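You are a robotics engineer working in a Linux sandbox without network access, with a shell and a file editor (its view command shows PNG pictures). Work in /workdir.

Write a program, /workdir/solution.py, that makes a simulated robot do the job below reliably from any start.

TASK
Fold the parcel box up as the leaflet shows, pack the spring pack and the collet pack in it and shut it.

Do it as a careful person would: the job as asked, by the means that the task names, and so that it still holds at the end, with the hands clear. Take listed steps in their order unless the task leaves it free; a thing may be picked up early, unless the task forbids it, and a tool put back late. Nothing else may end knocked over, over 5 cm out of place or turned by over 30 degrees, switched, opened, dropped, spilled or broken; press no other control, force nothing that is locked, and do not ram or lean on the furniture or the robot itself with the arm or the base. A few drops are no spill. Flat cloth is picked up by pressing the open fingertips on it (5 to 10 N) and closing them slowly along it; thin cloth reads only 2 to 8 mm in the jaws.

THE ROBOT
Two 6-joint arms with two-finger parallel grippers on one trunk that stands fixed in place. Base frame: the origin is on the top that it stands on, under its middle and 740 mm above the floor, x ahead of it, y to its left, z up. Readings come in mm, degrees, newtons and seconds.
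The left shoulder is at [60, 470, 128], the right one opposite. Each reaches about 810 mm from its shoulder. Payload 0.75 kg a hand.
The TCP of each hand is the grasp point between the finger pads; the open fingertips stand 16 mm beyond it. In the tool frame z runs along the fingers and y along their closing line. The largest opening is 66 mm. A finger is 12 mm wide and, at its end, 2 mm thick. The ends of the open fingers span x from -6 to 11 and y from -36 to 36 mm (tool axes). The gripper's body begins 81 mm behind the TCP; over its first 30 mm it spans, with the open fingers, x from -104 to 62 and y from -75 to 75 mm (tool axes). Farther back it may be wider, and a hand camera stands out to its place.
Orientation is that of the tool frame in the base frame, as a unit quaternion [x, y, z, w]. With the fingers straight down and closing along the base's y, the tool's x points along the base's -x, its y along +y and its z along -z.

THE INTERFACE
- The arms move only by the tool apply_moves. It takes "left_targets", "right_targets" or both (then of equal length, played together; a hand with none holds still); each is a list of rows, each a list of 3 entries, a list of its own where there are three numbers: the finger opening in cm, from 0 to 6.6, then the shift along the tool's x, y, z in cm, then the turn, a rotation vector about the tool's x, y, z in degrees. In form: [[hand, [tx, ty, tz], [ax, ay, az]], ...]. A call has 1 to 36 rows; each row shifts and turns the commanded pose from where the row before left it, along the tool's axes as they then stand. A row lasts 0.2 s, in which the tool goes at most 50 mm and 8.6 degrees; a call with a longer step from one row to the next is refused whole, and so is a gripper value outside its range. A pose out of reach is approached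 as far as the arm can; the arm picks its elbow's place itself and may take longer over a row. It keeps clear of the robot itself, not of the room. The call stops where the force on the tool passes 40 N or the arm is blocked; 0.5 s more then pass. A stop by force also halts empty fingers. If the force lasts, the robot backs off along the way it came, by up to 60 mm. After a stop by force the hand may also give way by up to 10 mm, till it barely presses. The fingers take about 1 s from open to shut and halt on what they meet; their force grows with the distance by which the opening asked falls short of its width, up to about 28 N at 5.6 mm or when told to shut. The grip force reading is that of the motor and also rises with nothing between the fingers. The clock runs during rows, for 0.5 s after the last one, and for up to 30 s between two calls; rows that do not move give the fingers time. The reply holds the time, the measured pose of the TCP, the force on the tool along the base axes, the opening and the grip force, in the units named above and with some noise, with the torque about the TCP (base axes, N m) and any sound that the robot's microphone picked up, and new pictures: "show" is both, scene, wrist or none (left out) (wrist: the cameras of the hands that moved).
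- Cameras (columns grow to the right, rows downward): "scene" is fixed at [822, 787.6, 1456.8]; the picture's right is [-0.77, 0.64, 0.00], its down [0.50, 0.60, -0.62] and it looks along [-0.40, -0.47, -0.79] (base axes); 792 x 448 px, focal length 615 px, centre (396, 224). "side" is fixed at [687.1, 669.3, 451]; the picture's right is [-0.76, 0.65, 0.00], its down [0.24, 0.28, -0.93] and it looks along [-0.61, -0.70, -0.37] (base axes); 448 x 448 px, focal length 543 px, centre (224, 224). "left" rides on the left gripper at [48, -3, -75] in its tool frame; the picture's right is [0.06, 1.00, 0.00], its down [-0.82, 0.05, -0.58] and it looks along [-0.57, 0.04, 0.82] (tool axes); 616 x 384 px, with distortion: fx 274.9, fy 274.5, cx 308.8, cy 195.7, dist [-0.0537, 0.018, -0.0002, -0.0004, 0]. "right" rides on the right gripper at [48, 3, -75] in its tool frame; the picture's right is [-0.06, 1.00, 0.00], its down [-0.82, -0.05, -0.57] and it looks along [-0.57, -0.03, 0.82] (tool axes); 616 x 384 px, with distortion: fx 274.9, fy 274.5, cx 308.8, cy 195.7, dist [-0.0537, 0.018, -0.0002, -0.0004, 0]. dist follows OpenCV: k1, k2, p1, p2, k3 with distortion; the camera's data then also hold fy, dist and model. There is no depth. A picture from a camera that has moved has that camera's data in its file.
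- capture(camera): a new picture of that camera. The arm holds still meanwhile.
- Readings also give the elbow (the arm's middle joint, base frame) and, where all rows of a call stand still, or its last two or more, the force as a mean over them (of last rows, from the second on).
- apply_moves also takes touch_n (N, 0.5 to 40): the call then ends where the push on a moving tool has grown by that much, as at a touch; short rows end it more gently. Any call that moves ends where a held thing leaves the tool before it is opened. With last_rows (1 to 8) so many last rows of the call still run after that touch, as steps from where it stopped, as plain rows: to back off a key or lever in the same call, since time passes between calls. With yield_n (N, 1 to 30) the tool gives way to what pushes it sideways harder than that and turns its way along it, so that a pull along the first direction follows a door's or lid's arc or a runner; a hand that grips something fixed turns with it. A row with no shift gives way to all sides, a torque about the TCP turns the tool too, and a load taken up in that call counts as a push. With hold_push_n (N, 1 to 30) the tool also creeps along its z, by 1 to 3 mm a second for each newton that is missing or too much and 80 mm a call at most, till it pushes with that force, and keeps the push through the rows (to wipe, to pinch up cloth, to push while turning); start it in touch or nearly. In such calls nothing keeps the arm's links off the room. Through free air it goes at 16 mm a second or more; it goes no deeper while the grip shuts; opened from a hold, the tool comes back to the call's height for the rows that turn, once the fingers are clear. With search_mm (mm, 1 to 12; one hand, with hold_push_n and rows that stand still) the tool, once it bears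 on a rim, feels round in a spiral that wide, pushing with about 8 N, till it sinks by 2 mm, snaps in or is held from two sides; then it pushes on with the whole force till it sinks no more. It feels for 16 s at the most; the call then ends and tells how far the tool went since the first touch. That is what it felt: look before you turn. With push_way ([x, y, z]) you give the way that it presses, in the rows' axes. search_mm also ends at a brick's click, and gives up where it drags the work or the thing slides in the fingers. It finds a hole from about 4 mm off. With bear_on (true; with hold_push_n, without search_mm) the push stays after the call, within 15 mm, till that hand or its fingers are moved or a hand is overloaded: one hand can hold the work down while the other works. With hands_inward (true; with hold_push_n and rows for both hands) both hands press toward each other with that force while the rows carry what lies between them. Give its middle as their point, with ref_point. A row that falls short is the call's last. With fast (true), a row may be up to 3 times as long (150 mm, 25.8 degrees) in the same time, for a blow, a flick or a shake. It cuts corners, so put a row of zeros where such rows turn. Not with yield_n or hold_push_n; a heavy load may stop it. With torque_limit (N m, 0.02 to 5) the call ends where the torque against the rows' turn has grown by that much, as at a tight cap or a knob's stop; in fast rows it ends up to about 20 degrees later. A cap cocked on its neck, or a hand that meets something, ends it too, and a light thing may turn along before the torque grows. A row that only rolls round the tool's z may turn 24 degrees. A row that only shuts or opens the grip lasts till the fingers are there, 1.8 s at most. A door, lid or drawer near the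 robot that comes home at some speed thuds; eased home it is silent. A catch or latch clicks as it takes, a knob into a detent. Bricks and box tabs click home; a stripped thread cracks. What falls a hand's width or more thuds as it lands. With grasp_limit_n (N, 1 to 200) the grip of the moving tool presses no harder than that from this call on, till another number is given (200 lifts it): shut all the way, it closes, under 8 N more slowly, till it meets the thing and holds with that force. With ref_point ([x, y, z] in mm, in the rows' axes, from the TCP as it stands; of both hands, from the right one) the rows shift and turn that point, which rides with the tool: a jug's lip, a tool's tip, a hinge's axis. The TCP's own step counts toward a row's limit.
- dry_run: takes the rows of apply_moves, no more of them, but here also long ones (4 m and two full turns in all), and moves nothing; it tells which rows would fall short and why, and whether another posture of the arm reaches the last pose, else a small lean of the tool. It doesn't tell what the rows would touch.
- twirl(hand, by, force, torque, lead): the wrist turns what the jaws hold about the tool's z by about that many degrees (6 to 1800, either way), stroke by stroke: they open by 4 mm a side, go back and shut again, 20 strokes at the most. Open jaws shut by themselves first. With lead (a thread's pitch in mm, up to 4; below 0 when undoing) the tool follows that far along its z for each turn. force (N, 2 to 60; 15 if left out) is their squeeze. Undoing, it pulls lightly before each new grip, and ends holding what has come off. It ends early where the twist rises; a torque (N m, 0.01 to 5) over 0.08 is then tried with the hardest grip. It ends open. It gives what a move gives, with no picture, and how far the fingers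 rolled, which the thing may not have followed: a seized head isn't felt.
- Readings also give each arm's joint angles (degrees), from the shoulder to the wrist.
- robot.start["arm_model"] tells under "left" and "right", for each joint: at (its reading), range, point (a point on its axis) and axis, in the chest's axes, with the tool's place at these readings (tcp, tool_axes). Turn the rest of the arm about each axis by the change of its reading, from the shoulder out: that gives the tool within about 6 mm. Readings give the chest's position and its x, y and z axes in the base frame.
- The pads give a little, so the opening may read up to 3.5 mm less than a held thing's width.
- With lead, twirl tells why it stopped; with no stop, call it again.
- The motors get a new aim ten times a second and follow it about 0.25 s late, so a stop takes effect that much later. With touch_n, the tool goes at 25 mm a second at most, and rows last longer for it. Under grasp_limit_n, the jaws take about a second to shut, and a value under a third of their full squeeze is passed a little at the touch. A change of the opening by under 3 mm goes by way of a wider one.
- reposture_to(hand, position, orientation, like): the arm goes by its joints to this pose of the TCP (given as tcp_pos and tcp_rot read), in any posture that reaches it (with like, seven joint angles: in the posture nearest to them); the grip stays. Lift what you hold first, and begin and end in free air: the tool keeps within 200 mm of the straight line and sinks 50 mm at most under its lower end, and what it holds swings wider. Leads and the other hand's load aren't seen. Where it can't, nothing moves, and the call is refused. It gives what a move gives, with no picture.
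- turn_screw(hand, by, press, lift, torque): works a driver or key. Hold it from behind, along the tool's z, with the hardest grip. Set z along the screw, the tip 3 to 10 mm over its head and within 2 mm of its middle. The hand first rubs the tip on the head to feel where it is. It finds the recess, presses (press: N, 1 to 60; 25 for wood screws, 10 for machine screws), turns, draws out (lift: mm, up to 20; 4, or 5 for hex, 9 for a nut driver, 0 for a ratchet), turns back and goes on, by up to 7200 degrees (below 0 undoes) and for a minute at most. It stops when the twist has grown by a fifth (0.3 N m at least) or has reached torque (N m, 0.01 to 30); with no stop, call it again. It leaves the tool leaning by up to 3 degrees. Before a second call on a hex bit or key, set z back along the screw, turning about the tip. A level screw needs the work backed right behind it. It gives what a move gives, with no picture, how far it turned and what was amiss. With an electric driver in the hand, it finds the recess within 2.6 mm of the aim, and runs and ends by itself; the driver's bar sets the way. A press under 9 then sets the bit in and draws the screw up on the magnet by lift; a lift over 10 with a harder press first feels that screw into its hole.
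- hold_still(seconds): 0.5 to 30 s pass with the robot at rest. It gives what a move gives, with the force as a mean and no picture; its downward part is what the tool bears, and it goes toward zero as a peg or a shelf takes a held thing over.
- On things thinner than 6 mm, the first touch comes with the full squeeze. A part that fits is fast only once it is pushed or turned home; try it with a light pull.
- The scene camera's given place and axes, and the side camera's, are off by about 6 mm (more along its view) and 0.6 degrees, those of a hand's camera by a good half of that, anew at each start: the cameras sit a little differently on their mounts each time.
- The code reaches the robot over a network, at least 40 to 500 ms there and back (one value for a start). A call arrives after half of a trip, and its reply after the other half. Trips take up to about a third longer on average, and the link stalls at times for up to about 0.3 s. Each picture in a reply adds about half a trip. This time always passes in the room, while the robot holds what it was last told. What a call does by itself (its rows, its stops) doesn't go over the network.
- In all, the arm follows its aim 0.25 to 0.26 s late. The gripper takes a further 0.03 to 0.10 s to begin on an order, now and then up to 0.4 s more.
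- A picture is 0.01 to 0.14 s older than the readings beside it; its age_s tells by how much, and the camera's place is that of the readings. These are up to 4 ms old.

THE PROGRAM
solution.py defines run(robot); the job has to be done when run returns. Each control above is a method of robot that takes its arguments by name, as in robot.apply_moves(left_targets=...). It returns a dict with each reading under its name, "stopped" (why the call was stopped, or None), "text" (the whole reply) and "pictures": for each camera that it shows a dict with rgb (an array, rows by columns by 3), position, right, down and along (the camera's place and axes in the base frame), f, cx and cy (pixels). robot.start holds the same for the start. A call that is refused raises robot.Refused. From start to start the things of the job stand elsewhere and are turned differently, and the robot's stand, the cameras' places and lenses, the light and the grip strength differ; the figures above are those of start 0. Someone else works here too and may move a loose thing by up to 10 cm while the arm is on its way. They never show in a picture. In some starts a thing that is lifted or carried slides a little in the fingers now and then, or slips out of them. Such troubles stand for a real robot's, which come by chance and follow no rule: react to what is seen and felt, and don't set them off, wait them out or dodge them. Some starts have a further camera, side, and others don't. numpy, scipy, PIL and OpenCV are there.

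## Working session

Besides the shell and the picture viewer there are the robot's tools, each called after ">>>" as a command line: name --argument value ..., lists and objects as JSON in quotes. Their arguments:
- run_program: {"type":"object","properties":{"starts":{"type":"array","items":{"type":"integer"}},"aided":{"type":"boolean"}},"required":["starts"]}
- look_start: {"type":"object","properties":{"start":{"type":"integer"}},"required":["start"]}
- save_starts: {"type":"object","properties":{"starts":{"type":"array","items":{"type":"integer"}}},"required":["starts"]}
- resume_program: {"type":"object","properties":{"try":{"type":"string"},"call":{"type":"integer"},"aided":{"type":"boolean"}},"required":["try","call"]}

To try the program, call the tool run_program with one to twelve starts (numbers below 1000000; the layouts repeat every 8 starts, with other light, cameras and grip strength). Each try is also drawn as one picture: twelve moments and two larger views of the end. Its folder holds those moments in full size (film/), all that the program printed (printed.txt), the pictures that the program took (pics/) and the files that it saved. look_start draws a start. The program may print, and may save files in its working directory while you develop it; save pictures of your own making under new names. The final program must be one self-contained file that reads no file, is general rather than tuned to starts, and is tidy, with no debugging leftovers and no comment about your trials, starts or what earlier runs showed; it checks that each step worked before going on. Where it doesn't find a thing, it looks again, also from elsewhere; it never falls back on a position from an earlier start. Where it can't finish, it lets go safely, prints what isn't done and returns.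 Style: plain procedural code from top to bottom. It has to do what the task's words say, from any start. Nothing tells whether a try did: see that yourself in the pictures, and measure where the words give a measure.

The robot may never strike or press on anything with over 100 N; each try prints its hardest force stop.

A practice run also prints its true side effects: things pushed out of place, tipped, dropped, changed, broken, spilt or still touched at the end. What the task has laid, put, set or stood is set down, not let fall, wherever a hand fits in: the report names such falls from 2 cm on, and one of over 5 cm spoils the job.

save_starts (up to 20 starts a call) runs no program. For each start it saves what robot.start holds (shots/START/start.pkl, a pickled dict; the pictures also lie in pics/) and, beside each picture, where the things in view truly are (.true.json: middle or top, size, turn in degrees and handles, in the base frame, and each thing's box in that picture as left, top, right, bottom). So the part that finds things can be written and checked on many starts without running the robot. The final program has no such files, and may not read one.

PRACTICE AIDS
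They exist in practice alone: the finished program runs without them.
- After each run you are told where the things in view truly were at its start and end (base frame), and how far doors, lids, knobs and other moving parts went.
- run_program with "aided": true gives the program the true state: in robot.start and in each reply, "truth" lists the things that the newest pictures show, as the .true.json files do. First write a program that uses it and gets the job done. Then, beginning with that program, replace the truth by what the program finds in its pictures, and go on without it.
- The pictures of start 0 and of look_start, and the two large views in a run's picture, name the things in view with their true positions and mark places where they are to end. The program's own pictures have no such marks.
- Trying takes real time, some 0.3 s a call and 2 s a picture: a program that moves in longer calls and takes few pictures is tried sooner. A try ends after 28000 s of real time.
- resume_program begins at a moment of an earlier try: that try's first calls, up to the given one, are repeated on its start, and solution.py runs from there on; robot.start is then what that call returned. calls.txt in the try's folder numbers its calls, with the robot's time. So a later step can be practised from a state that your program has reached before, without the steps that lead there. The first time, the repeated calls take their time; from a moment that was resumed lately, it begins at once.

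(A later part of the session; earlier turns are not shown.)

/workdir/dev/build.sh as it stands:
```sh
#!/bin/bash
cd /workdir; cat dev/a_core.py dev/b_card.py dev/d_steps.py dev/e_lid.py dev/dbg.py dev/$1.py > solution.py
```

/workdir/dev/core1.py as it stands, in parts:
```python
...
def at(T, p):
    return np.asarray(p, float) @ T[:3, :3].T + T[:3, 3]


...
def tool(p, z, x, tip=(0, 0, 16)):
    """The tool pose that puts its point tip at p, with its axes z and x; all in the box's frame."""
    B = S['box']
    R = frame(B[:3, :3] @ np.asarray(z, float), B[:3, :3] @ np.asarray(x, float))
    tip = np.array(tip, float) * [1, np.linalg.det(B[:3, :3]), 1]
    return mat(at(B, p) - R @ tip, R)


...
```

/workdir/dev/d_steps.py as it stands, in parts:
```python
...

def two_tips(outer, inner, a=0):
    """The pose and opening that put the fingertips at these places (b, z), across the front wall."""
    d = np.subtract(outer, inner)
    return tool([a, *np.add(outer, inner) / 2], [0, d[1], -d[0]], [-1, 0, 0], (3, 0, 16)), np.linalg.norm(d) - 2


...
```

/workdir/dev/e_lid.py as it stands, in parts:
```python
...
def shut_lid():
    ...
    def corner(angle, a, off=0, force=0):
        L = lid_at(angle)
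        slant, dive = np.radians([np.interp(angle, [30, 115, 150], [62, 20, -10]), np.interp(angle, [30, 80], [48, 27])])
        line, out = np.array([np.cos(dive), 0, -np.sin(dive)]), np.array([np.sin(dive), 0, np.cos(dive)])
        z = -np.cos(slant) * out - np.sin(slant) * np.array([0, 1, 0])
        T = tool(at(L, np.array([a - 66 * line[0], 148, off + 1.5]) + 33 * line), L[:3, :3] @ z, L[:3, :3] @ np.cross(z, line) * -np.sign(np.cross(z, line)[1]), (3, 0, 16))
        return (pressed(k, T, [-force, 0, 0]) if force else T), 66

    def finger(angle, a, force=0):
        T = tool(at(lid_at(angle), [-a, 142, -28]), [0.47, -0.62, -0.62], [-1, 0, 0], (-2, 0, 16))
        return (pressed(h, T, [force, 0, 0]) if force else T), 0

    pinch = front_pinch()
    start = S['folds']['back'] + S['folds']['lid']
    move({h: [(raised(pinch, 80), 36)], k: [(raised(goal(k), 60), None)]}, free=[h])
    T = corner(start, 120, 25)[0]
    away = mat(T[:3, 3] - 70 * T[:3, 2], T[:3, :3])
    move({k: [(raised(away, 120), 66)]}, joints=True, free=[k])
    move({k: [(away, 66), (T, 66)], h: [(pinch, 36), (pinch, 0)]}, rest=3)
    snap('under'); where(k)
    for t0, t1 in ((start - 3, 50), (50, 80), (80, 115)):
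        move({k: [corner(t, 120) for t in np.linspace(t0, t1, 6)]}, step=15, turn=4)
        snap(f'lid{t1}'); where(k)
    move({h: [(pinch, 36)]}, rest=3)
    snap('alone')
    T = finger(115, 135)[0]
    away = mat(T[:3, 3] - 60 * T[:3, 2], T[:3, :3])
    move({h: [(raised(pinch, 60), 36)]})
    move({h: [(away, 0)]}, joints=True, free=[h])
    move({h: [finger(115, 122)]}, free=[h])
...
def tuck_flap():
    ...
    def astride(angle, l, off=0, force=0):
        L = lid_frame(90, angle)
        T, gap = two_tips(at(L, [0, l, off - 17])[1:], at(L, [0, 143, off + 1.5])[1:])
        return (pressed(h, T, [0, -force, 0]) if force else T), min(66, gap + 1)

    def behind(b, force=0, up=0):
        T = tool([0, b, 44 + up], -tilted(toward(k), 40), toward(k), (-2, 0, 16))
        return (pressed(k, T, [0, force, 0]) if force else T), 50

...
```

```bash
cd /workdir; sed -i 's/np.interp(angle, \[30, 80\], \[48, 27\])/np.interp(angle, [30, 80], [8, 27])/; s/corner(start, 120, 25)/corner(start, 125, 25)/; s/corner(t, 120)/corner(t, 125)/' dev/e_lid.py
dev/build.sh exp8; Q=1 FOLDS="side=89 ear=80 back=23 lid=7 wing=54 flap=57" python3 dev/mock.py 2 224,60,180 2>&1| tail -n +14
```

```text
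14 ('l', array([ 62.,   4., 108.,   0.,  68.,  62.])) ('r', array([ 52., -17., 102.,   2.,  93.,  52.]))
15 ('r', array([  -8.,    2.,  134.,   80.,   97., -144.]))
15 shut_lid:677 r.fing-flap=5
16 ('r', array([   6.,   25.,  137.,   92.,   87., -169.])) ('l', array([ 62.,  12., 115.,   0.,  53.,  62.]))
17 ('r', array([  18.,    7.,  128.,   87.,   75., -144.]))
18 ('r', array([  34.,   13.,   98.,   66.,   72., -110.]))
19 ('r', array([ 47.,  33.,  60.,  48.,  79., -70.]))
20 ('l', array([ 62.,  12., 115.,   0.,  53.,  62.]))
21 ('l', array([ 62.,   6., 110.,   0.,  64.,  62.]))
22 ('l', array([112., -14., 121., -55.,  55., 150.]))
23 ('l', array([102.,  -6., 122., -60.,  43., 152.]))
24 ('l', array([ 95.,  -7., 123., -59.,  37., 147.])) ('r', array([ 50.,  27.,  71.,  49.,  73., -71.]))
25 ('l', array([ 95., -10., 132., -66.,  35., 156.])) ('r', array([ 53.,  35.,  62.,  49.,  74., -62.]))
26 ('l', array([ 95., -10., 136., -72.,  34., 164.])) ('r', array([ 54.,  39.,  58.,  48.,  73., -57.]))
27 ('l', array([ 96.,  -8., 141., -83.,  32., 175.])) ('r', array([ 55.,  44.,  53.,  46.,  73., -50.]))
27 shut_lid:695 l.j6=0
Traceback (most recent call last):
  File "/workdir/dev/mock.py", line 73, in <module>
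    M.run(R); print('calls',R.n,'time',round(R.t))
    ~~~~~^^^
  File "/workdir/solution.py", line 835, in run
    shut_lid()
    ~~~~~~~~^^
  File "/workdir/solution.py", line 697, in shut_lid
    move({h: [finger(152, 90), finger(152, 115)], k: [corner(152, 90), corner(152, 100)]}, step=8)
    ~~~~^^^^^^^^^^^^^^^^^^^^^^^^^^^^^^^^^^^^^^^^^^^^^^^^^^^^^^^^^^^^^^^^^^^^^^^^^^^^^^^^^^^^^^^^^^
  File "/workdir/solution.py", line 235, in move
    raise RuntimeError(f'IKMISS {h} {miss:.0f} {np.degrees(q).round()}')
RuntimeError: IKMISS left 4 [102.  -8. 140. -79.  37. 175.]
```

```bash
cd /workdir; sed -i 's/\[0.47, -0.62, -0.62\], \[-1, 0, 0\], (-2, 0, 16))/[0.47, -0.62, -0.62], [0, 1, -1], (3, 0, 16))/' dev/e_lid.py
dev/build.sh exp8; Q=1 FOLDS="side=89 ear=80 back=23 lid=7 wing=54 flap=57" python3 dev/mock.py 2 224,60,180 2>&1| tail -n +22
```

```text
21 ('l', array([ 62.,   6., 110.,   0.,  64.,  62.]))
22 ('l', array([112., -14., 121., -55.,  55.,  59.]))
23 ('l', array([102.,  -7., 121., -59.,  43.,  61.]))
24 ('l', array([ 94.,  -7., 122., -58.,  38.,  55.])) ('r', array([ 50.,  27.,  71.,  49.,  73., -71.]))
25 ('l', array([ 95., -10., 131., -65.,  35.,  64.])) ('r', array([ 53.,  35.,  62.,  49.,  74., -62.]))
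26 ('l', array([ 95., -11., 136., -72.,  34.,  72.])) ('r', array([ 54.,  39.,  58.,  48.,  73., -57.]))
27 ('l', array([ 95.,  -9., 141., -82.,  32.,  85.])) ('r', array([ 55.,  44.,  53.,  46.,  73., -50.]))
28 ('l', array([103.,  -8., 140., -78.,  38.,  86.])) ('r', array([ 54.,  47.,  48.,  46.,  76., -49.]))
29 ('l', array([103., -18., 130., -56.,  46.,  57.]))
30 ('l', array([ 68.,  19.,  71.,  -4., 101.,  68.]))
31 ('l', array([65., 10., 96., -3., 79., 66.]))
31 tuck_flap:716 l.big-r.big=1 l.rail-r.rail=6 l.rail-r.fing=10
32 ('r', array([ 54.,  47.,  38.,  44.,  82., -42.]))
32 tuck_flap:718 l.rail-r.fing=2 l.big-r.big=3 l.fing-r.fing=9 l.big-r.fing=9 l.motor-r.fing=7
33 ('r', array([ 58.,  -2., 123.,  42.,  31., -63.]))
33 tuck_flap:719 l.rail-r.fing=0 l.big-r.fing=11 l.motor-r.fing=9 l.fing-r.fing=1
34 ('r', array([ 61.,  11., 122.,  60.,  21., -82.]))
35 ('l', array([ 63.,   5., 106.,   4.,  63.,  61.])) ('r', array([ 61.,  11., 122.,  60.,  21., -81.]))
36 ('l', array([ 61.,   2., 113.,   8.,  53.,  57.]))
37 ('l', array([ 59.,   1., 120.,  14.,  43.,  50.]))
38 ('l', array([ 61.,   4., 114.,   5.,  56.,  59.])) ('r', array([ 61.,  11., 122.,  60.,  21., -82.]))
39 ('l', array([ 58.,   3., 122.,  12.,  42.,  50.]))
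39 tuck_flap:730 l.rail-lid=4 l.rail-flap=4 l.cam-flap=4
40 ('l', array([ 58.,  -5., 112.,  10.,  60.,  54.])) ('r', array([ 58.,  -4., 120.,  38.,  34., -58.]))
40 tuck_flap:732 l.rail-lid=4 l.rail-flap=4 l.cam-flap=4
calls 40 time 98
```

```bash
cd /workdir; python3 - <<'EOF'
s=open('dev/e_lid.py').read()
s=s.replace("T, gap = two_tips(at(L, [0, l, off - 17])[1:], at(L, [0, 143, off + 1.5])[1:])","T, gap = two_tips(at(L, [0, l, off - 17])[1:], at(L, [0, 160, off + 1.5])[1:], -30, 1)")
s=s.replace("T = tool([0, b, 44 + up]","T = tool([-30, b, 44 + up]")
open('dev/e_lid.py','w').write(s)
s=open('dev/d_steps.py').read()
s=s.replace("def two_tips(outer, inner, a=0):","def two_tips(outer, inner, a=0, x=-1):").replace("[0, d[1], -d[0]], [-1, 0, 0], (3, 0, 16))","[0, d[1], -d[0]], [x, 0, 0], (3, 0, 16))")
open('dev/d_steps.py','w').write(s)
EOF
dev/build.sh exp8; Q=1 FOLDS="side=89 ear=80 back=23 lid=7 wing=54 flap=57" python3 dev/mock.py 2 224,60,180 2>&1| tail -n +30
```

```text
29 ('l', array([103., -18., 130., -56.,  46.,  57.]))
30 ('l', array([  72.,   11.,   81.,   -2.,   95., -108.]))
31 ('l', array([  69.,    3.,  105.,   -0.,   73., -111.]))
32 ('r', array([ 54.,  47.,  38.,  44.,  82., -42.]))
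33 ('r', array([ 63.,  -5., 126.,  39.,  28., -57.]))
34 ('r', array([ 65.,   9., 125.,  61.,  18., -79.]))
35 ('l', array([  63.,   -8.,  124.,   16.,   43., -127.])) ('r', array([ 65.,   9., 125.,  61.,  18., -79.]))
36 ('l', array([  61.,   -9.,  131.,   26.,   34., -138.]))
37 ('l', array([  58.,   -8.,  138.,   45.,   26., -159.]))
38 ('l', array([  64.,   -3.,  123.,    7.,   49., -120.])) ('r', array([ 65.,   9., 125.,  61.,  18., -79.]))
39 ('l', array([  62.,   -4.,  131.,   17.,   35., -131.]))
40 ('l', array([  62.,  -12.,  121.,   12.,   53., -124.])) ('r', array([ 63.,  -7., 123.,  35.,  31., -52.]))
calls 40 time 100
```

>>> resume_program --try "033_start2" --call 269 --aided true

```text
start 2: the program ran to its end; ended at 628 s after 63 calls; force stops 0; side effects: none; picture: runs/034_start2/film.png
truly, at the start (base frame, mm): parcel box middle [190.0, -6.0, 2.0], turned 177.0 degrees; spring pack middle [42.0, 240.0, 9.0], turned -176.0 degrees; parcel box inside top [190.0, -8.0, 3.0], turned 177.0 degrees; collet pack middle [198.0, 307.0, 9.0], turned -153.0 degrees; parcel box left lid wing middle [284.0, -257.0, 2.0], turned to 0.0 degrees (shut 90.0, open 0.0); parcel box lid flap middle [170.0, -360.0, 2.0], turned to 0.0 degrees (shut 90.0, open 0.0); parcel box inner wall middle [201.0, 176.0, 2.0], turned to -0.0 degrees (shut 90.0, open 0.0); parcel box lid middle [176.0, -247.0, 2.0], turned to 0.0 degrees (shut 90.0, open 0.0); parcel box wall top middle [199.0, 147.0, 2.0], turned to -0.0 degrees (shut 90.0, open 0.0); parcel box left front ear middle [315.0, 110.0, 2.0], turned to -0.0 degrees (shut 90.0, open 0.0); parcel box front wall middle [197.0, 117.0, 2.0], turned to -0.0 degrees (shut 90.0, open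 0.0); parcel box left back ear middle [301.0, -135.0, 2.0], turned to 0.0 degrees (shut 90.0, open 0.0); parcel box right front ear middle [79.0, 123.0, 2.0], turned to -0.0 degrees (shut 90.0, open 0.0); parcel box right lid wing middle [68.0, -244.0, 2.0], turned to 0.0 degrees (shut 90.0, open 0.0)
truly, at the end (base frame, mm): parcel box middle [228.0, 68.0, 2.0], turned -177.0 degrees; parcel box inside top [228.0, 66.0, 3.0], turned -177.0 degrees; parcel box wall top middle [223.0, 161.0, 55.0], turned to 81.5 degrees (shut 90.0, open 0.0); parcel box inner wall middle [224.0, 157.0, 29.0], turned to 97.7 degrees (shut 90.0, open 0.0); parcel box front wall middle [223.0, 164.0, 28.0], turned to 89.5 degrees (shut 90.0, open 0.0); parcel box back wall middle [232.0, -29.0, 28.0], turned to 90.5 degrees (shut 90.0, open 0.0); parcel box lid middle [228.0, 63.0, 53.0], turned to 90.8 degrees (shut 90.0, open 0.0); parcel box right lid wing middle [140.0, 62.0, 32.0], turned to 88.0 degrees (shut 90.0, open 0.0); parcel box right side middle [136.0, 63.0, 28.0], turned to 89.3 degrees (shut 90.0, open 0.0); parcel box left lid wing middle [315.0, 70.0, 32.0], turned to 88.0 degrees (shut 90.0, open 0.0); parcel box left side middle [319.0, 72.0, 28.0], turned to 89.3 degrees (shut 90.0, open 0.0); leaflet middle [-195.0, -90.0, 133.0], turned 98.0 degrees
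truly, parts that move: parcel box left lid wing turns from 90 (shut) to 0 (open) degrees: 0 at the start, 0 to 107.8 on the way, 88 at the end; parcel box lid flap turns from 90 (shut) to 0 (open) degrees: 0 at the start, -5.6 to 125 on the way, 89.6 at the end; parcel box inner wall turns from 90 (shut) to 0 (open) degrees: -0 at the start, -0 to 100.6 on the way, 97.7 at the end; parcel box lid turns from 90 (shut) to 0 (open) degrees: 0 at the start, -1.5 to 90.8 on the way, 90.8 at the end; parcel box wall top turns from 90 (shut) to 0 (open) degrees: -0 at the start, -0 to 81.5 on the way, 81.5 at the end; parcel box left front ear turns from 90 (shut) to 0 (open) degrees: -0 at the start, -0 to -0 on the way, -0 at the end; parcel box front wall turns from 90 (shut) to 0 (open) degrees: -0 at the start, -0 to 89.7 on the way, 89.5 at the end; parcel box left back ear turns from 90 (shut) to 0 (open) degrees: 0 at the start, 0 to 132 on the way, 90 at the end
  178.8    3.9] off[-0.9 -1.3  0.9] F[-0.1  0.4 10.4] g44.2
   l at[  2.7 -33.1   5.6] off[-0.3 -0.1 -0.4] F[ 0.1 -0.1  2.3] g54.0
[8] packed (223.8,59.6,-0.1) 
   l at[-24.7 248.4   3.5] off[-0.9 -0.3  0.5] F[-0.1  0.5  8.9] g44.3
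   l at[ 2.8 33.   5.3] off[-0.2  0.  -0.7] F[ 0.3 -0.7  3.6] g53.9
[15] packed (223.8,59.6,-0.1) 
[19] under (223.8,58.8,-0.0) 
   r at[  94.4 -282.5   85.1] off[2.4 0.8 2.7] F[ 2.7 -0.7  3.2] g65.6
[21] lid50 (223.8,58.6,-0.1)  back=38 e+-=84 e--=84 lid=14
   r at[  94.2 -228.3  157.4] off[ 1.6 -1.1  2.3] F[ 0.8 -0.9 -4.5] g65.6
[23] lid80 (223.8,58.6,-0.1)  back=64 e+-=88 e--=88
   r at[  96.1 -135.5  200.7] off[ 1.3 -1.7  2.3] F[-6.6 -4.9 -1.4] g65.6
[25] lid115 (223.8,58.6,-0.1)  back=90 e+-=90 e--=90 lid=23
   r at[ 97.2 -24.3 188.4] off[ 2.  -1.7  3.4] F[-7.9 -8.7 -1.4] g65.6
[27] alone (224.2,58.8,-0.0) 
[31] beside (223.8,58.8,-0.0) 
[33] squeezed (221.8,61.2,0.6)  w+=90 w-=106
   l at[-84.5 -16.1 174.3] off[-8.  -1.7  0.6] F[-4.8 -4.4 -0.1] g0.0
   r at[ 57.4 -24.9 188.6] off[14.2 -6.1  2.6] F[14.1  7.8  1.6] g65.9
[35] lid130 (223.2,63.2,1.2)  lid=37 w+=94 w-=108
   l at[-82.6  14.2 148.2] off[-5.1 -1.5  0.6] F[-5.5 -6.5 -0.8] g0.0
   r at[ 56.6  11.1 166. ] off[14.3 -4.   3.8] F[-2.1 -9.3 -0.2] g65.9
[37] lid140 (224.0,62.6,2.0)  lid=47
   l at[-81.9  28.5 127.4] off[-4.1 -1.2  0.8] F[-5.  -1.7  1.3] g0.0
   r at[ 56.7  28.4 148. ] off[14.9 -3.5  6. ] F[ -2.4 -13.3   1.2] g65.9
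[39] lid152 (225.4,59.6,3.3)  lid=58 w-=110
   l at[-82.8  40.2  97.8] off[-4.7 -1.2 -0.9] F[-6.8  2.1  2.6] g0.0
   r at[ 57.4  42.2 123.5] off[16.1 -4.9  9. ] F[ -0.4 -11.7   2.4] g65.9
[41] wings in (228.8,60.4,2.9)  lid=60 w+=87 w-=87
[45] astride (228.8,60.4,2.9)  lid=66
   l at[-32.9  74.7 118.7] off[ 0.1 -2.3  2.5] F[  2.2 -10.1   2.1] g50.4
[49] behind (228.6,60.6,2.7) 
   r at[ -29.5 -100.3   44.5] off[0.5 0.2 1.8] F[-2.6 -6.7  1.8] g50.0
[51] flap (228.4,62.8,2.6)  flap=121 lid=72
   l at[-32.9  64.1 109.9] off[2.  3.  1.8] F[2.2 2.  4.5] g26.3
   r at[-28.5 -98.9  45.4] off[ 4.2 -3.4 -0.7] F[ -0.8 -11.2  -1. ] g50.0
[53] lid76 (228.4,63.2,2.6)  lid=74
   l at[-33.4  66.1  92.8] off[1.  0.3 1.7] F[ 1.8 -3.2  1.7] g25.6
[55] lid82 (228.4,63.4,2.7)  flap=125 lid=80
   l at[-33.6  68.5  74.8] off[ 0.3 -0.4  1.4] F[-0.5  3.5  5.4] g25.8
[57] in (228.4,65.8,2.6)  flap=96
[59] home (227.6,67.4,2.7)  flap=90 lid=91
   l at[-32.9  89.1  44.1] off[ 1.7 -2.7  4.4] F[ 1.1 -2.6  6.1] g51.2
[61] shut (227.6,67.6,2.7) 
[62] shut (227.6,67.6,2.7)
```

```bash
cd /workdir; head -40 runs/034_start2/printed.txt
```

```text
[1] start (223.8,59.6,-0.1)  back=23 e+-=81 e--=81 flap=57 front=90 inner=99 lid=7 s+=89 s-=89 top=80 w+=54 w-=54
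   l at[-180.1  178.8    3.9] off[-0.9 -1.3  0.9] F[-0.1  0.4 10.4] g44.2
   l at[  2.7 -33.1   5.6] off[-0.3 -0.1 -0.4] F[ 0.1 -0.1  2.3] g54.0
[8] packed (223.8,59.6,-0.1) 
   l at[-24.7 248.4   3.5] off[-0.9 -0.3  0.5] F[-0.1  0.5  8.9] g44.3
   l at[ 2.8 33.   5.3] off[-0.2  0.  -0.7] F[ 0.3 -0.7  3.6] g53.9
[15] packed (223.8,59.6,-0.1) 
[19] under (223.8,58.8,-0.0) 
   r at[  94.4 -282.5   85.1] off[2.4 0.8 2.7] F[ 2.7 -0.7  3.2] g65.6
[21] lid50 (223.8,58.6,-0.1)  back=38 e+-=84 e--=84 lid=14
   r at[  94.2 -228.3  157.4] off[ 1.6 -1.1  2.3] F[ 0.8 -0.9 -4.5] g65.6
[23] lid80 (223.8,58.6,-0.1)  back=64 e+-=88 e--=88
   r at[  96.1 -135.5  200.7] off[ 1.3 -1.7  2.3] F[-6.6 -4.9 -1.4] g65.6
[25] lid115 (223.8,58.6,-0.1)  back=90 e+-=90 e--=90 lid=23
   r at[ 97.2 -24.3 188.4] off[ 2.  -1.7  3.4] F[-7.9 -8.7 -1.4] g65.6
[27] alone (224.2,58.8,-0.0) 
[31] beside (223.8,58.8,-0.0) 
[33] squeezed (221.8,61.2,0.6)  w+=90 w-=106
   l at[-84.5 -16.1 174.3] off[-8.  -1.7  0.6] F[-4.8 -4.4 -0.1] g0.0
   r at[ 57.4 -24.9 188.6] off[14.2 -6.1  2.6] F[14.1  7.8  1.6] g65.9
[35] lid130 (223.2,63.2,1.2)  lid=37 w+=94 w-=108
   l at[-82.6  14.2 148.2] off[-5.1 -1.5  0.6] F[-5.5 -6.5 -0.8] g0.0
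   r at[ 56.6  11.1 166. ] off[14.3 -4.   3.8] F[-2.1 -9.3 -0.2] g65.9
[37] lid140 (224.0,62.6,2.0)  lid=47
   l at[-81.9  28.5 127.4] off[-4.1 -1.2  0.8] F[-5.  -1.7  1.3] g0.0
   r at[ 56.7  28.4 148. ] off[14.9 -3.5  6. ] F[ -2.4 -13.3   1.2] g65.9
[39] lid152 (225.4,59.6,3.3)  lid=58 w-=110
   l at[-82.8  40.2  97.8] off[-4.7 -1.2 -0.9] F[-6.8  2.1  2.6] g0.0
   r at[ 57.4  42.2 123.5] off[16.1 -4.9  9. ] F[ -0.4 -11.7   2.4] g65.9
[41] wings in (228.8,60.4,2.9)  lid=60 w+=87 w-=87
[45] astride (228.8,60.4,2.9)  lid=66
   l at[-32.9  74.7 118.7] off[ 0.1 -2.3  2.5] F[  2.2 -10.1   2.1] g50.4
[49] behind (228.6,60.6,2.7) 
   r at[ -29.5 -100.3   44.5] off[0.5 0.2 1.8] F[-2.6 -6.7  1.8] g50.0
[51] flap (228.4,62.8,2.6)  flap=121 lid=72
   l at[-32.9  64.1 109.9] off[2.  3.  1.8] F[2.2 2.  4.5] g26.3
   r at[-28.5 -98.9  45.4] off[ 4.2 -3.4 -0.7] F[ -0.8 -11.2  -1. ] g50.0
[53] lid76 (228.4,63.2,2.6)  lid=74
   l at[-33.4  66.1  92.8] off[1.  0.3 1.7] F[ 1.8 -3.2  1.7] g25.6
[55] lid82 (228.4,63.4,2.7)  flap=125 lid=80
```

View /workdir/runs/034_start2/film.png

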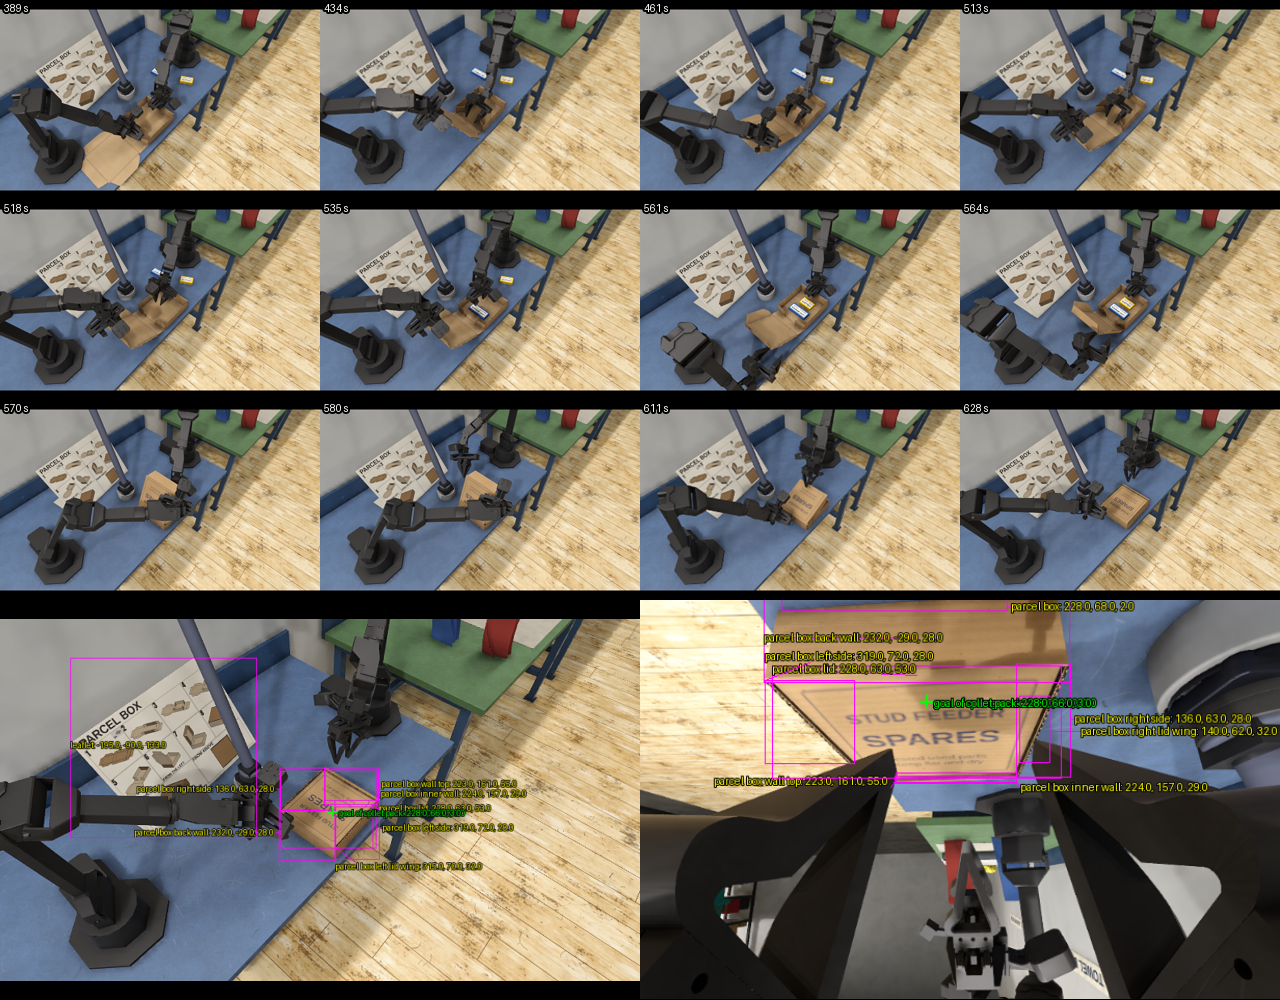

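```bash
cd /workdir
mkdir -p keep; cp -r dev keep/dev_034; grep -n "heard" -r runs/034_start2/printed.txt; python3 - <<'EOF'
import pickle
L=pickle.load(open('/workdir/runs/034_start2/log.pkl','rb'))['log']
for i,l in enumerate(L):
    t=l['r'].get('text','')
    for x in t.split('\n'):
        if 'heard' in x: print(i+1,x)
print(L[10]['r']['text'])
EOF
ls -la --time-style=full-iso runs/03[2-4]_start2/*.txt runs/03[2-4]_start2/solution.py
```

```text
t: 542.6
left_tcp_pos: [199.7, 305.8, 19.7]
left_tcp_rot: [-0.22, 0.975, -0.01, 0.0]
left_wrist_force: [-0.1, 0.5, 8.9]
left_mean force: [-0.2, 0.44, 8.57]
left_moment: [0.11, 0.15, 0.01]
left_grip_width: 44.3
left_finger_force: 29.3
left_joint angles: [49.0, -10.8, 0.0, 146.4, 0.9, 43.4, 73.7]
left_elbow: [63.4, 469.5, 437.0]
right_tcp_pos: [229.8, -266.0, 210.2]
right_tcp_rot: [-0.031, 0.999, 0.006, 0.007]
right_wrist_force: [1.6, 2.1, 0.0]
right_mean force: [1.09, 2.14, -0.19]
right_moment: [-0.04, -0.01, 0.0]
right_grip_width: 39.9
right_finger_force: 0.1
right_joint angles: [50.3, -18.2, 0.0, 112.4, 0.0, 84.8, 46.7]
right_elbow: [37.7, -500.2, 432.7]
left joints allow a turn about the tool's z of: [250.0, -100.0]
chest position: [-0.0, 0.1, 128.2]
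chest axes: [[1.0, 0.0, 0.0001], [0.0, 1.0, 0.0001], [-0.0001, -0.0001, 1.0]]
stops so far: 1, the hardest at 51 N
-rw-r--r-- 1 agent agent  5388 1970-01-01 00:00:00.000000000 +0000 runs/032_start2/calls.txt
-rw-r--r-- 1 agent agent  1102 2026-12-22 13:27:42.154713056 +0000 runs/032_start2/printed.txt
-rw-r--r-- 1 agent agent 27926 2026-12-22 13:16:31.554786139 +0000 runs/032_start2/solution.py
-rw-r--r-- 1 agent agent  5964 1970-01-01 00:00:00.000000000 +0000 runs/033_start2/calls.txt
-rw-r--r-- 1 agent agent  1529 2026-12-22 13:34:53.094733658 +0000 runs/033_start2/printed.txt
-rw-r--r-- 1 agent agent 29345 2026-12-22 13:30:03.282458905 +0000 runs/033_start2/solution.py
-rw-r--r-- 1 agent agent  7383 1970-01-01 00:00:00.000000000 +0000 runs/034_start2/calls.txt
-rw-r--r-- 1 agent agent  2628 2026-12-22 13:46:58.254768325 +0000 runs/034_start2/printed.txt
-rw-r--r-- 1 agent agent 34554 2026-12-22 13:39:01.842480081 +0000 runs/034_start2/solution.py
```

```bash
cd /workdir; cat dev/fit0.py dev/fit3.py dev/exp_cal.py; python3 - <<'EOF'
import cv2,numpy as np
ims=[cv2.resize(cv2.imread(f'shots/{i}/pics/000_scene.png'),None,fx=.5,fy=.5,interpolation=cv2.INTER_AREA) for i in range(16)]
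cv2.imwrite('m.png',np.vstack([np.hstack(ims[i:i+4]) for i in range(0,16,4)]))
EOF
```

```text
import sys; sys.path.insert(0,'dev')
from util import *
from core0 import *
from scipy.ndimage import map_coordinates, gaussian_filter
half=[(0,-208.5),(32,-208.5),(32,-211.5),(68,-211.5),(68,-208.5),(88,-208.5),(88,-152),(94.5,-152),(132,-152),(142.5,-133),(142.5,-93),(145,-93),(145,93),(142.5,93),(142.5,133),(132,152),(94.5,152),(87,153),(103,161),(118,180),(128.5,205),(128.5,308),(87,325),(87,332.6),(82,332.6),(70,376.6),(0,376.6)]
def samples(half,step=5):
    P=[];N=[]
    for a,b in zip(half,half[1:]):
        a=np.array(a,float);b=np.array(b,float);L=np.linalg.norm(b-a)
        if L<12: continue
        for s in np.linspace(3,L-3,int(L/step)):
            p=a+(b-a)*s/L;n=np.array([(b-a)[1],-(b-a)[0]])/L
            P+=[[p[0],p[1],3],[-p[0],p[1],3]];N+=[[n[0],n[1],0],[-n[0],n[1],0]]
    return np.array(P),np.array(N)
def fit(d,T,P,N,sched=(40,30,20,14,10,6,4,3,3)):
    rgb=d['rgb'].astype(np.float32)
    F=gaussian_filter(rgb[...,0]-.5*rgb[...,2],.7); blue=gaussian_filter((rgb[...,2]-rgb[...,0])/(rgb.sum(2)+30),.7)
    T0=T.copy()
    for w in sched:
        q=(P-T[:3,3])@T[:3,:3]
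        ok=(q[:,2]>40)&(np.hypot(q[:,0],q[:,1])<1.6*q[:,2])
        p=P[ok];n=N[ok]
        uv=proj(d,T,p); t=proj(d,T,p+np.cross(n,[0,0,1]))-uv; t/=np.linalg.norm(t,axis=1)[:,None]
        nn=np.stack([t[:,1],-t[:,0]],1); nn*=np.sign(((proj(d,T,p+n)-uv)*nn).sum(1))[:,None]
        s=np.arange(-w-6,w+6.1,.5)
        xy=uv[:,None]+s[None,:,None]*nn[:,None]
        f=map_coordinates(F,[xy[...,1],xy[...,0]],order=1,cval=np.nan); b=map_coordinates(blue,[xy[...,1],xy[...,0]],order=1,cval=np.nan)
        g=np.nan_to_num((f[:,11:-13]-f[:,13:-11])*(np.maximum(b[:,24:],b[:,18:-6])>0.03)*(b[:,6:-18]<-.08))
        k=np.clip(g.argmax(1),1,g.shape[1]-2); i=np.arange(len(k)); good=g[i,k]>8
        den=g[i,k-1]-2*g[i,k]+g[i,k+1]
        off=s[12:-12][k]+np.clip(.25*(g[i,k-1]-g[i,k+1])/np.where(den<-1e-6,den,-1e6),-.5,.5)
        tg=(uv+off[:,None]*nn)[good]; nn=nn[good]; p=p[good]
        if len(p)<10: return T,0,9,None
        for it in range(4):
            def res(x): return ((proj(d,T@mat(x[:3],rotm(x[3:])),p)-tg)*nn).sum(1)
            r=res(np.zeros(6)); h=np.array([.1]*3+[1e-3]*3)
            J=np.stack([(res(np.eye(6)[j]*h[j])-r)/h[j] for j in range(6)],1)
            W=1/(1+(r/(w/4))**2)/(w/4)**2
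            D=inv(T0)@T; x0=np.r_[D[:3,3],rotv(D[:3,:3])]; pr=1/np.array([8,8,8,.06,.06,.06])**2
            H=J.T@(J*W[:,None])+np.diag(pr)
            x=-np.linalg.solve(H,J.T@(W*r)+pr*x0)
            T=T@mat(x[:3],rotm(x[3:]))
    return T,int((np.abs(r)<1.5).sum()),np.median(np.abs(r)),np.sqrt(np.diag(np.linalg.inv(H)))
if __name__=='__main__':
    L=pickle.load(open('runs/004_start2/log.pkl','rb'))
    log=[l for l in L['log'] if l['r'].get('pictures')]
    B=boxT(2); P,N=samples(half)
    acc=[];out=[]
    for l in log:
        d=l['r']['pictures'][l['h']]; T0=inv(B)@camT(d)
        T,n,m,sd=fit(d,T0,P,N); D=inv(T0)@T
        if n>60 and m<1 and sd[:3].max()<1.2:
            im=rectify(d,T,-160,160,-225,390,2.5).astype(np.float32)
            X,Y=np.meshgrid(np.arange(-160,160,.4),np.arange(390,-225,-.4)); q=(np.stack([X,Y,X*0],-1)-T[:3,3])@T[:3,:3]
            w=(cv2.erode((im.sum(2)>130).astype(np.uint8)|1-cv2.morphologyEx((im.sum(2)<130).astype(np.uint8),cv2.MORPH_OPEN,np.ones((21,21))),np.ones((15,15))))*(q[...,2]>50)*(T[2,3]/np.linalg.norm(q,axis=2)**2*200)**5*(np.hypot(q[...,0],q[...,1])<1.5*q[...,2])
            if not acc: acc=[im*w[...,None],w]
            else: acc[0]+=im*w[...,None];acc[1]+=w
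        out.append((l['h'],n,round(m,2),D[:3,3].round(1),np.degrees(rotv(D[:3,:3])).round(1)))
    for o in out[::3]: print(*o)
    im=(acc[0]/(acc[1][...,None]+1e-12)).clip(0,255).astype(np.uint8)
    cv2.imwrite('blank_avg.png',im)
import sys; sys.path.insert(0,'dev')
from util import *
from core0 import *
from scipy.optimize import least_squares
np.set_printoptions(suppress=True,linewidth=200,precision=2)
V,start,B=pickle.load(open('cal2.pkl','rb'))
def torques(A,q):
    F,pts,axs=fk(A,q)
    ms=[(1,.8,(pts[1]*.3+pts[2]*.7)),(2,.35,(pts[2]*.5+pts[3]*.5)),(3,.4,(pts[3]*.4+pts[4]*.6)),(4,.12,(pts[4]*.4+pts[5]*.6)),(5,.65,(F@[-15,0,-95,1])[:3])]
    return np.array([sum(axs[j]@np.cross(c-pts[j],[0,0,-9.81*m]) for k,m,c in ms if k>=j)/1000 for j in range(6)])
for h in HANDS:
    A=arm_table(start,h); W=[v for v in V if v['h']==h]
    for v in W: v['tau']=torques(A,v['q']); v['F']=fk(A,v['q'])[0]; v['L']=np.linalg.cholesky(np.linalg.inv(np.linalg.inv(v['H'])+np.diag(np.array([.2,.2,.2,1e-3,1e-3,1e-3])**2))).T
    for name,mask in (('off',[1]*6+[0]*24),('off+mount',[1]*12+[0]*18),('+grav',[1]*18+[0]*12),('+dir',[1]*24+[0]*6),('+signtau',[1]*18+[0]*6+[1]*6)):
        mask=np.array(mask)
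        def res(x,raw=False):
            x=x*mask; out=[]
            for v in W:
                dq=np.radians(x[:6]+x[12:18]*v['tau']+x[18:24]*np.sign(v['dq'])+x[24:30]*np.tanh(v['tau']/.03))
                tcp=fk(A,v['q']+dq)[0]@inv(v['F'])@B@v['tcp']; M=inv(v['tcp'])@v['T0']
                C=inv(B)@tcp@M@mat(x[6:9],rotm(np.radians(x[9:12])))
                D=inv(v['T'])@C; e=np.r_[D[:3,3],rotv(D[:3,:3])]
                out.append(e if raw else v['L']@e)
            return np.array(out) if raw else np.r_[np.concatenate(out),x[:6]/2,x[6:9]/3,x[9:12]/.4,x[12:]/2]
        r=least_squares(res,np.zeros(30),loss='soft_l1'); e=res(r.x,True)
        print(h,name,round(r.cost),'mad',np.median(np.abs(e[:,:3]),0),np.degrees(np.median(np.abs(e[:,3:]),0)));print('    ',*[r.x[i:i+6] for i in range(0,30,6) if mask[i]])
    print('tau',np.mean([v['tau'] for v in W],0),np.std([v['tau'] for v in W],0))
for i in (0,1,2,3,8):
    s=pickle.load(open(f'shots/{i}/start.pkl','rb'))
    for h in HANDS:
        d=s['pictures'][h]; M=inv(read_pose(s,h))@camT(d)
        print(i,h,M[:3,3],np.degrees(rotv(M[:3,:3])),d['f'],d['cx'],d['cy'],d['rgb'].shape)

def run(robot):
    begin(robot)
    rng=np.random.default_rng(1)
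    c=[t for t in robot.start['truth'] if t['name']=='parcel box'][0]['centre']
    for h,s in (('left',1),('right',-1)):
        o='right' if s>0 else 'left'
        go(o,mat([330,-s*400,280],frame([0,0,-1],[-1,0,0])))
        A=S['arm'][h]; q=read_q(S['last'],h); n=0
        while n<28:
            p=np.array([rng.uniform(130,330),s*rng.uniform(-60,230),rng.uniform(60,240)])
            z=unit([rng.uniform(-.7,.7),s*rng.uniform(-1.0,.3),-1]); a=np.radians(rng.uniform(-150,60))*s
            T=mat(p,frame(z,[-np.cos(a),-np.sin(a),0]))
            cam=T@[48,0,-75,1]; d=T[:3,:3]@[-.57,0,.82]
            if d[2]>-0.55: continue
            hit=cam[:3]-d*cam[2]/d[2]
            if abs(hit[0]-c[0])>110 or abs(hit[1]-c[1])>200: continue
            ok=True; qq=q
            for u in np.linspace(0,1,12)[1:]:
                B=blend(S['cmd'][h],T,u)
                qq,e=ik(A,B,qq)
                body=np.array([B@[x,y,-z_,1] for x in(-104,62) for y in(-75,75) for z_ in(81,130)])
                if e>0.5 or qq[2]<np.radians(20) or np.min(np.minimum(qq-A['lim'][:,0],A['lim'][:,1]-qq))<0.1 or body[:,2].min()<30 or body[:,0].min()<45: ok=False;break
            if not ok: continue
            q=qq; n+=1
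            r=go(h,T,show='wrist',rest=3)
            E=inv(T)@read_pose(r,h)
            if n<12: print(h,(read_pose(r,h)[:3,3]-p).round(1),np.degrees(read_q(r,h)-q).round(1),r[h+'_wrist_force'])
    dump()
```

View /workdir/m.png

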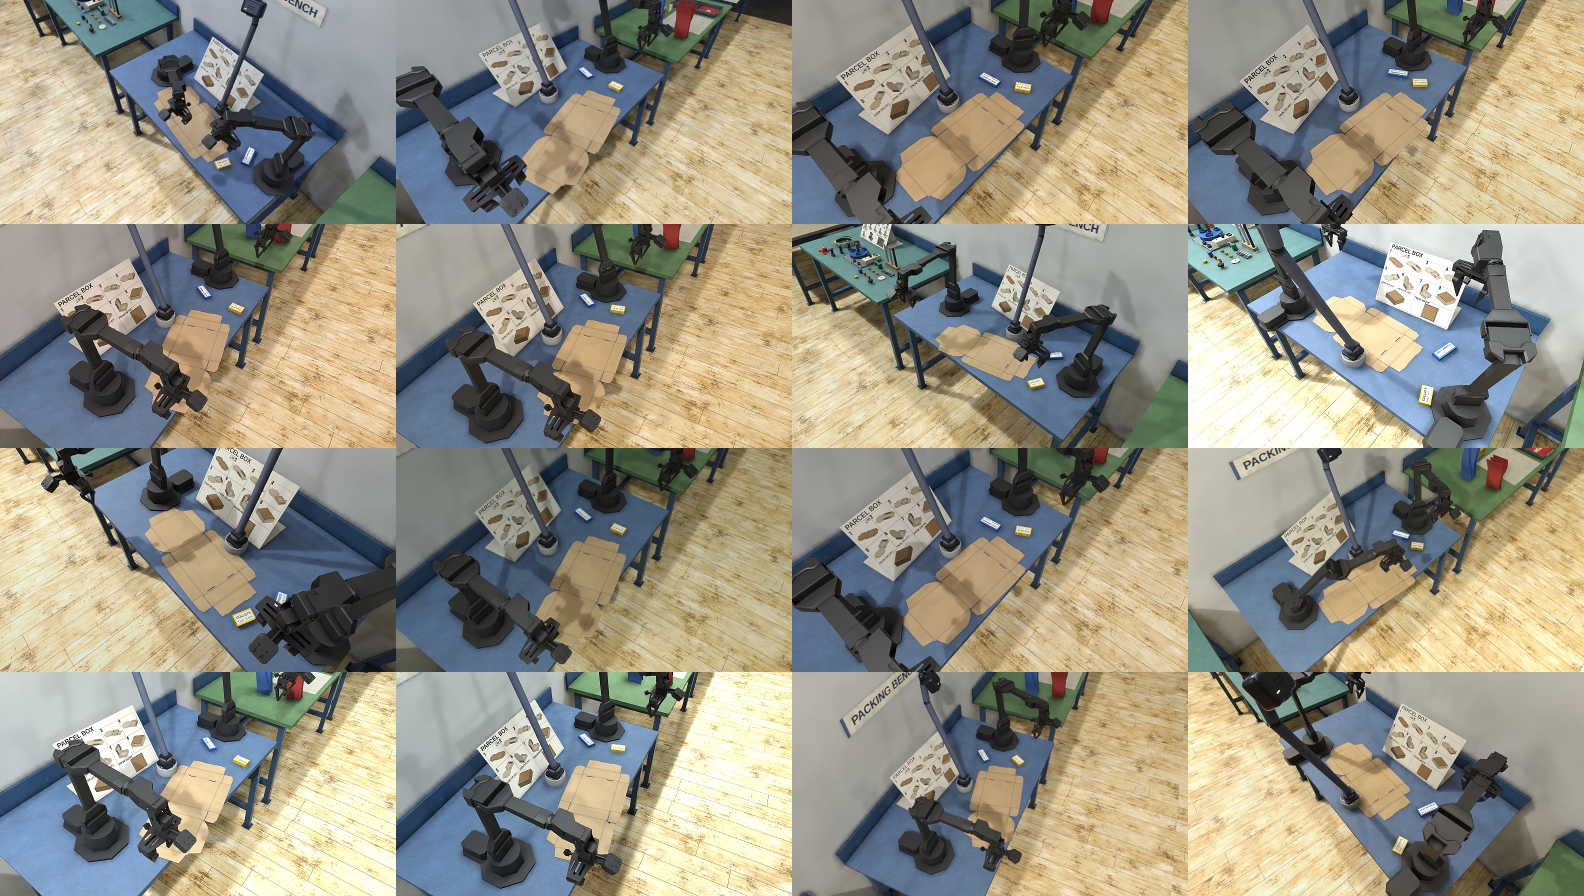

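```bash
cd /workdir; python3 - <<'EOF'
import pickle,numpy as np,cv2,json
np.set_printoptions(suppress=True,linewidth=200,precision=0)
for i in range(16):
    s=pickle.load(open(f'shots/{i}/start.pkl','rb'))
    T={t['name']:t for t in json.load(open(f'shots/{i}/pics/000_scene.true.json'))['things']}
    print(i,*[f"{np.array(s[h+'_tcp_pos'])} {np.array(s[h+'_joint angles'])[[0,1,3,4,5,6]]} g{s[h+'_grip_width']:.0f}" for h in('left','right')], np.array(s['arm_model']['left']['point'][1]), *[(T[n]['centre'][:2],T[n]['yaw']) for n in('spring pack','collet pack','leaflet') if n in T and i<8])
ims=[cv2.resize(cv2.imread(f'shots/{i}/pics/000_{h}.png'),None,fx=.42,fy=.42,interpolation=cv2.INTER_AREA) for i in range(15) for h in('left','right')]
cv2.imwrite('m.png',np.vstack([np.hstack(ims[i:i+6]) for i in range(0,30,6)]))
EOF
```

```text
0 [288. 305. 327.] [ 36. -12.  84.  -0. 108.  36.] g66 [290.   7. 204.] [ 64.  44.  27.   0. 110.  64.] g66 [ 60. 470.   0.] ([79.0, 306.0], -155.0) ([217.0, 252.0], 161.0)
1 [305. 426. 237.] [ 10. -20. 109.   0.  92.  10.] g66 [ 396. -470.  204.] [ 0. -4. 99. -0. 85. -0.] g66 [ 60. 470.   0.] ([13.0, 286.0], 165.0) ([231.0, 302.0], -177.0)
2 [281. 311. 330.] [ 36. -13.  84.   0. 109.  36.] g66 [ 396. -470.  205.] [ 0. -4. 99. -0. 85. -0.] g66 [ 60. 470.   0.] ([42.0, 240.0], -176.0) ([198.0, 307.0], -153.0)
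3 [344. 465. 257.] [  1. -14.  99.   0.  95.   1.] g66 [ 396. -470.  204.] [ 0. -4. 99. -0. 86.  0.] g66 [ 60. 470.   0.] ([67.0, 313.0], -155.0) ([200.0, 322.0], -144.0)
4 [305. 409. 288.] [ 14. -19.  98.   0. 101.  14.] g66 [ 396. -469.  205.] [ 0. -4. 99.  0. 85.  0.] g66 [ 60. 470.   0.] ([49.0, 296.0], 148.0) ([267.0, 272.0], 178.0)
5 [263. 386. 314.] [ 22. -24.  97.   0. 107.  22.] g66 [ 396. -469.  205.] [ 0. -4. 99.  0. 85.  0.] g66 [ 60. 470.   0.] ([4.0, 331.0], 149.0) ([189.0, 345.0], -164.0)
6 [313. 343. 246.] [ 27. -14. 102.  -0.  93.  27.] g66 [ 396. -470.  204.] [-0. -4. 99.  0. 85.  0.] g66 [ 60. 470.   0.] ([-2.0, 275.0], 139.0) ([223.0, 327.0], 151.0)
7 [396. 470. 204.] [ 0. -4. 99. -0. 85.  0.] g66 [ 279. -312.  321.] [ 36. -14.  87.   0. 107.  36.] g66 [ 60. 470.   0.] ([270.0, -292.0], -15.0) ([34.0, -340.0], 22.0) ([475.0, -22.0], -86.0)
8 [288. 375. 261.] [ 23. -21. 105.  -0.  96.  22.] g66 [ 396. -470.  204.] [ 0. -4. 99. -0. 85. -0.] g66 [ 60. 470.   0.]
9 [392. 421. 293.] [  8.  -3.  81.   0. 103.   8.] g66 [ 396. -470.  205.] [ 0. -4. 99. -0. 86. -0.] g66 [ 60. 470.   0.]
10 [346. 369. 264.] [ 20. -10.  94.   0.  96.  19.] g66 [ 396. -470.  205.] [ 0. -4. 99. -0. 85. -0.] g66 [ 60. 470.   0.]
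11 [288. 355. 296.] [ 27. -18.  96.   0. 103.  26.] g66 [290.   6. 204.] [ 64.  43.  28.   0. 110.  64.] g66 [ 60. 470.   0.]
12 [346. 455. 318.] [  3. -11.  85.   0. 107.   3.] g66 [ 396. -469.  205.] [ 0. -4. 99.  0. 85.  0.] g66 [ 60. 470.   0.]
13 [343. 371. 278.] [ 19. -10.  92.   0.  99.  19.] g66 [ 396. -469.  205.] [ 0. -4. 99.  0. 85.  0.] g66 [ 60. 470.   0.]
14 [322. 361. 247.] [ 23. -14. 101.  -0.  93.  22.] g66 [ 396. -470.  204.] [-0. -4. 99.  0. 85.  0.] g66 [ 60. 470.   0.]
15 [396. 470. 237.] [ 0. -4. 93. -0. 92.  0.] g66 [ 332. -420.  240.] [ 11. -15. 104.  -0.  92.  10.] g66 [ 60. 470.   0.]
```

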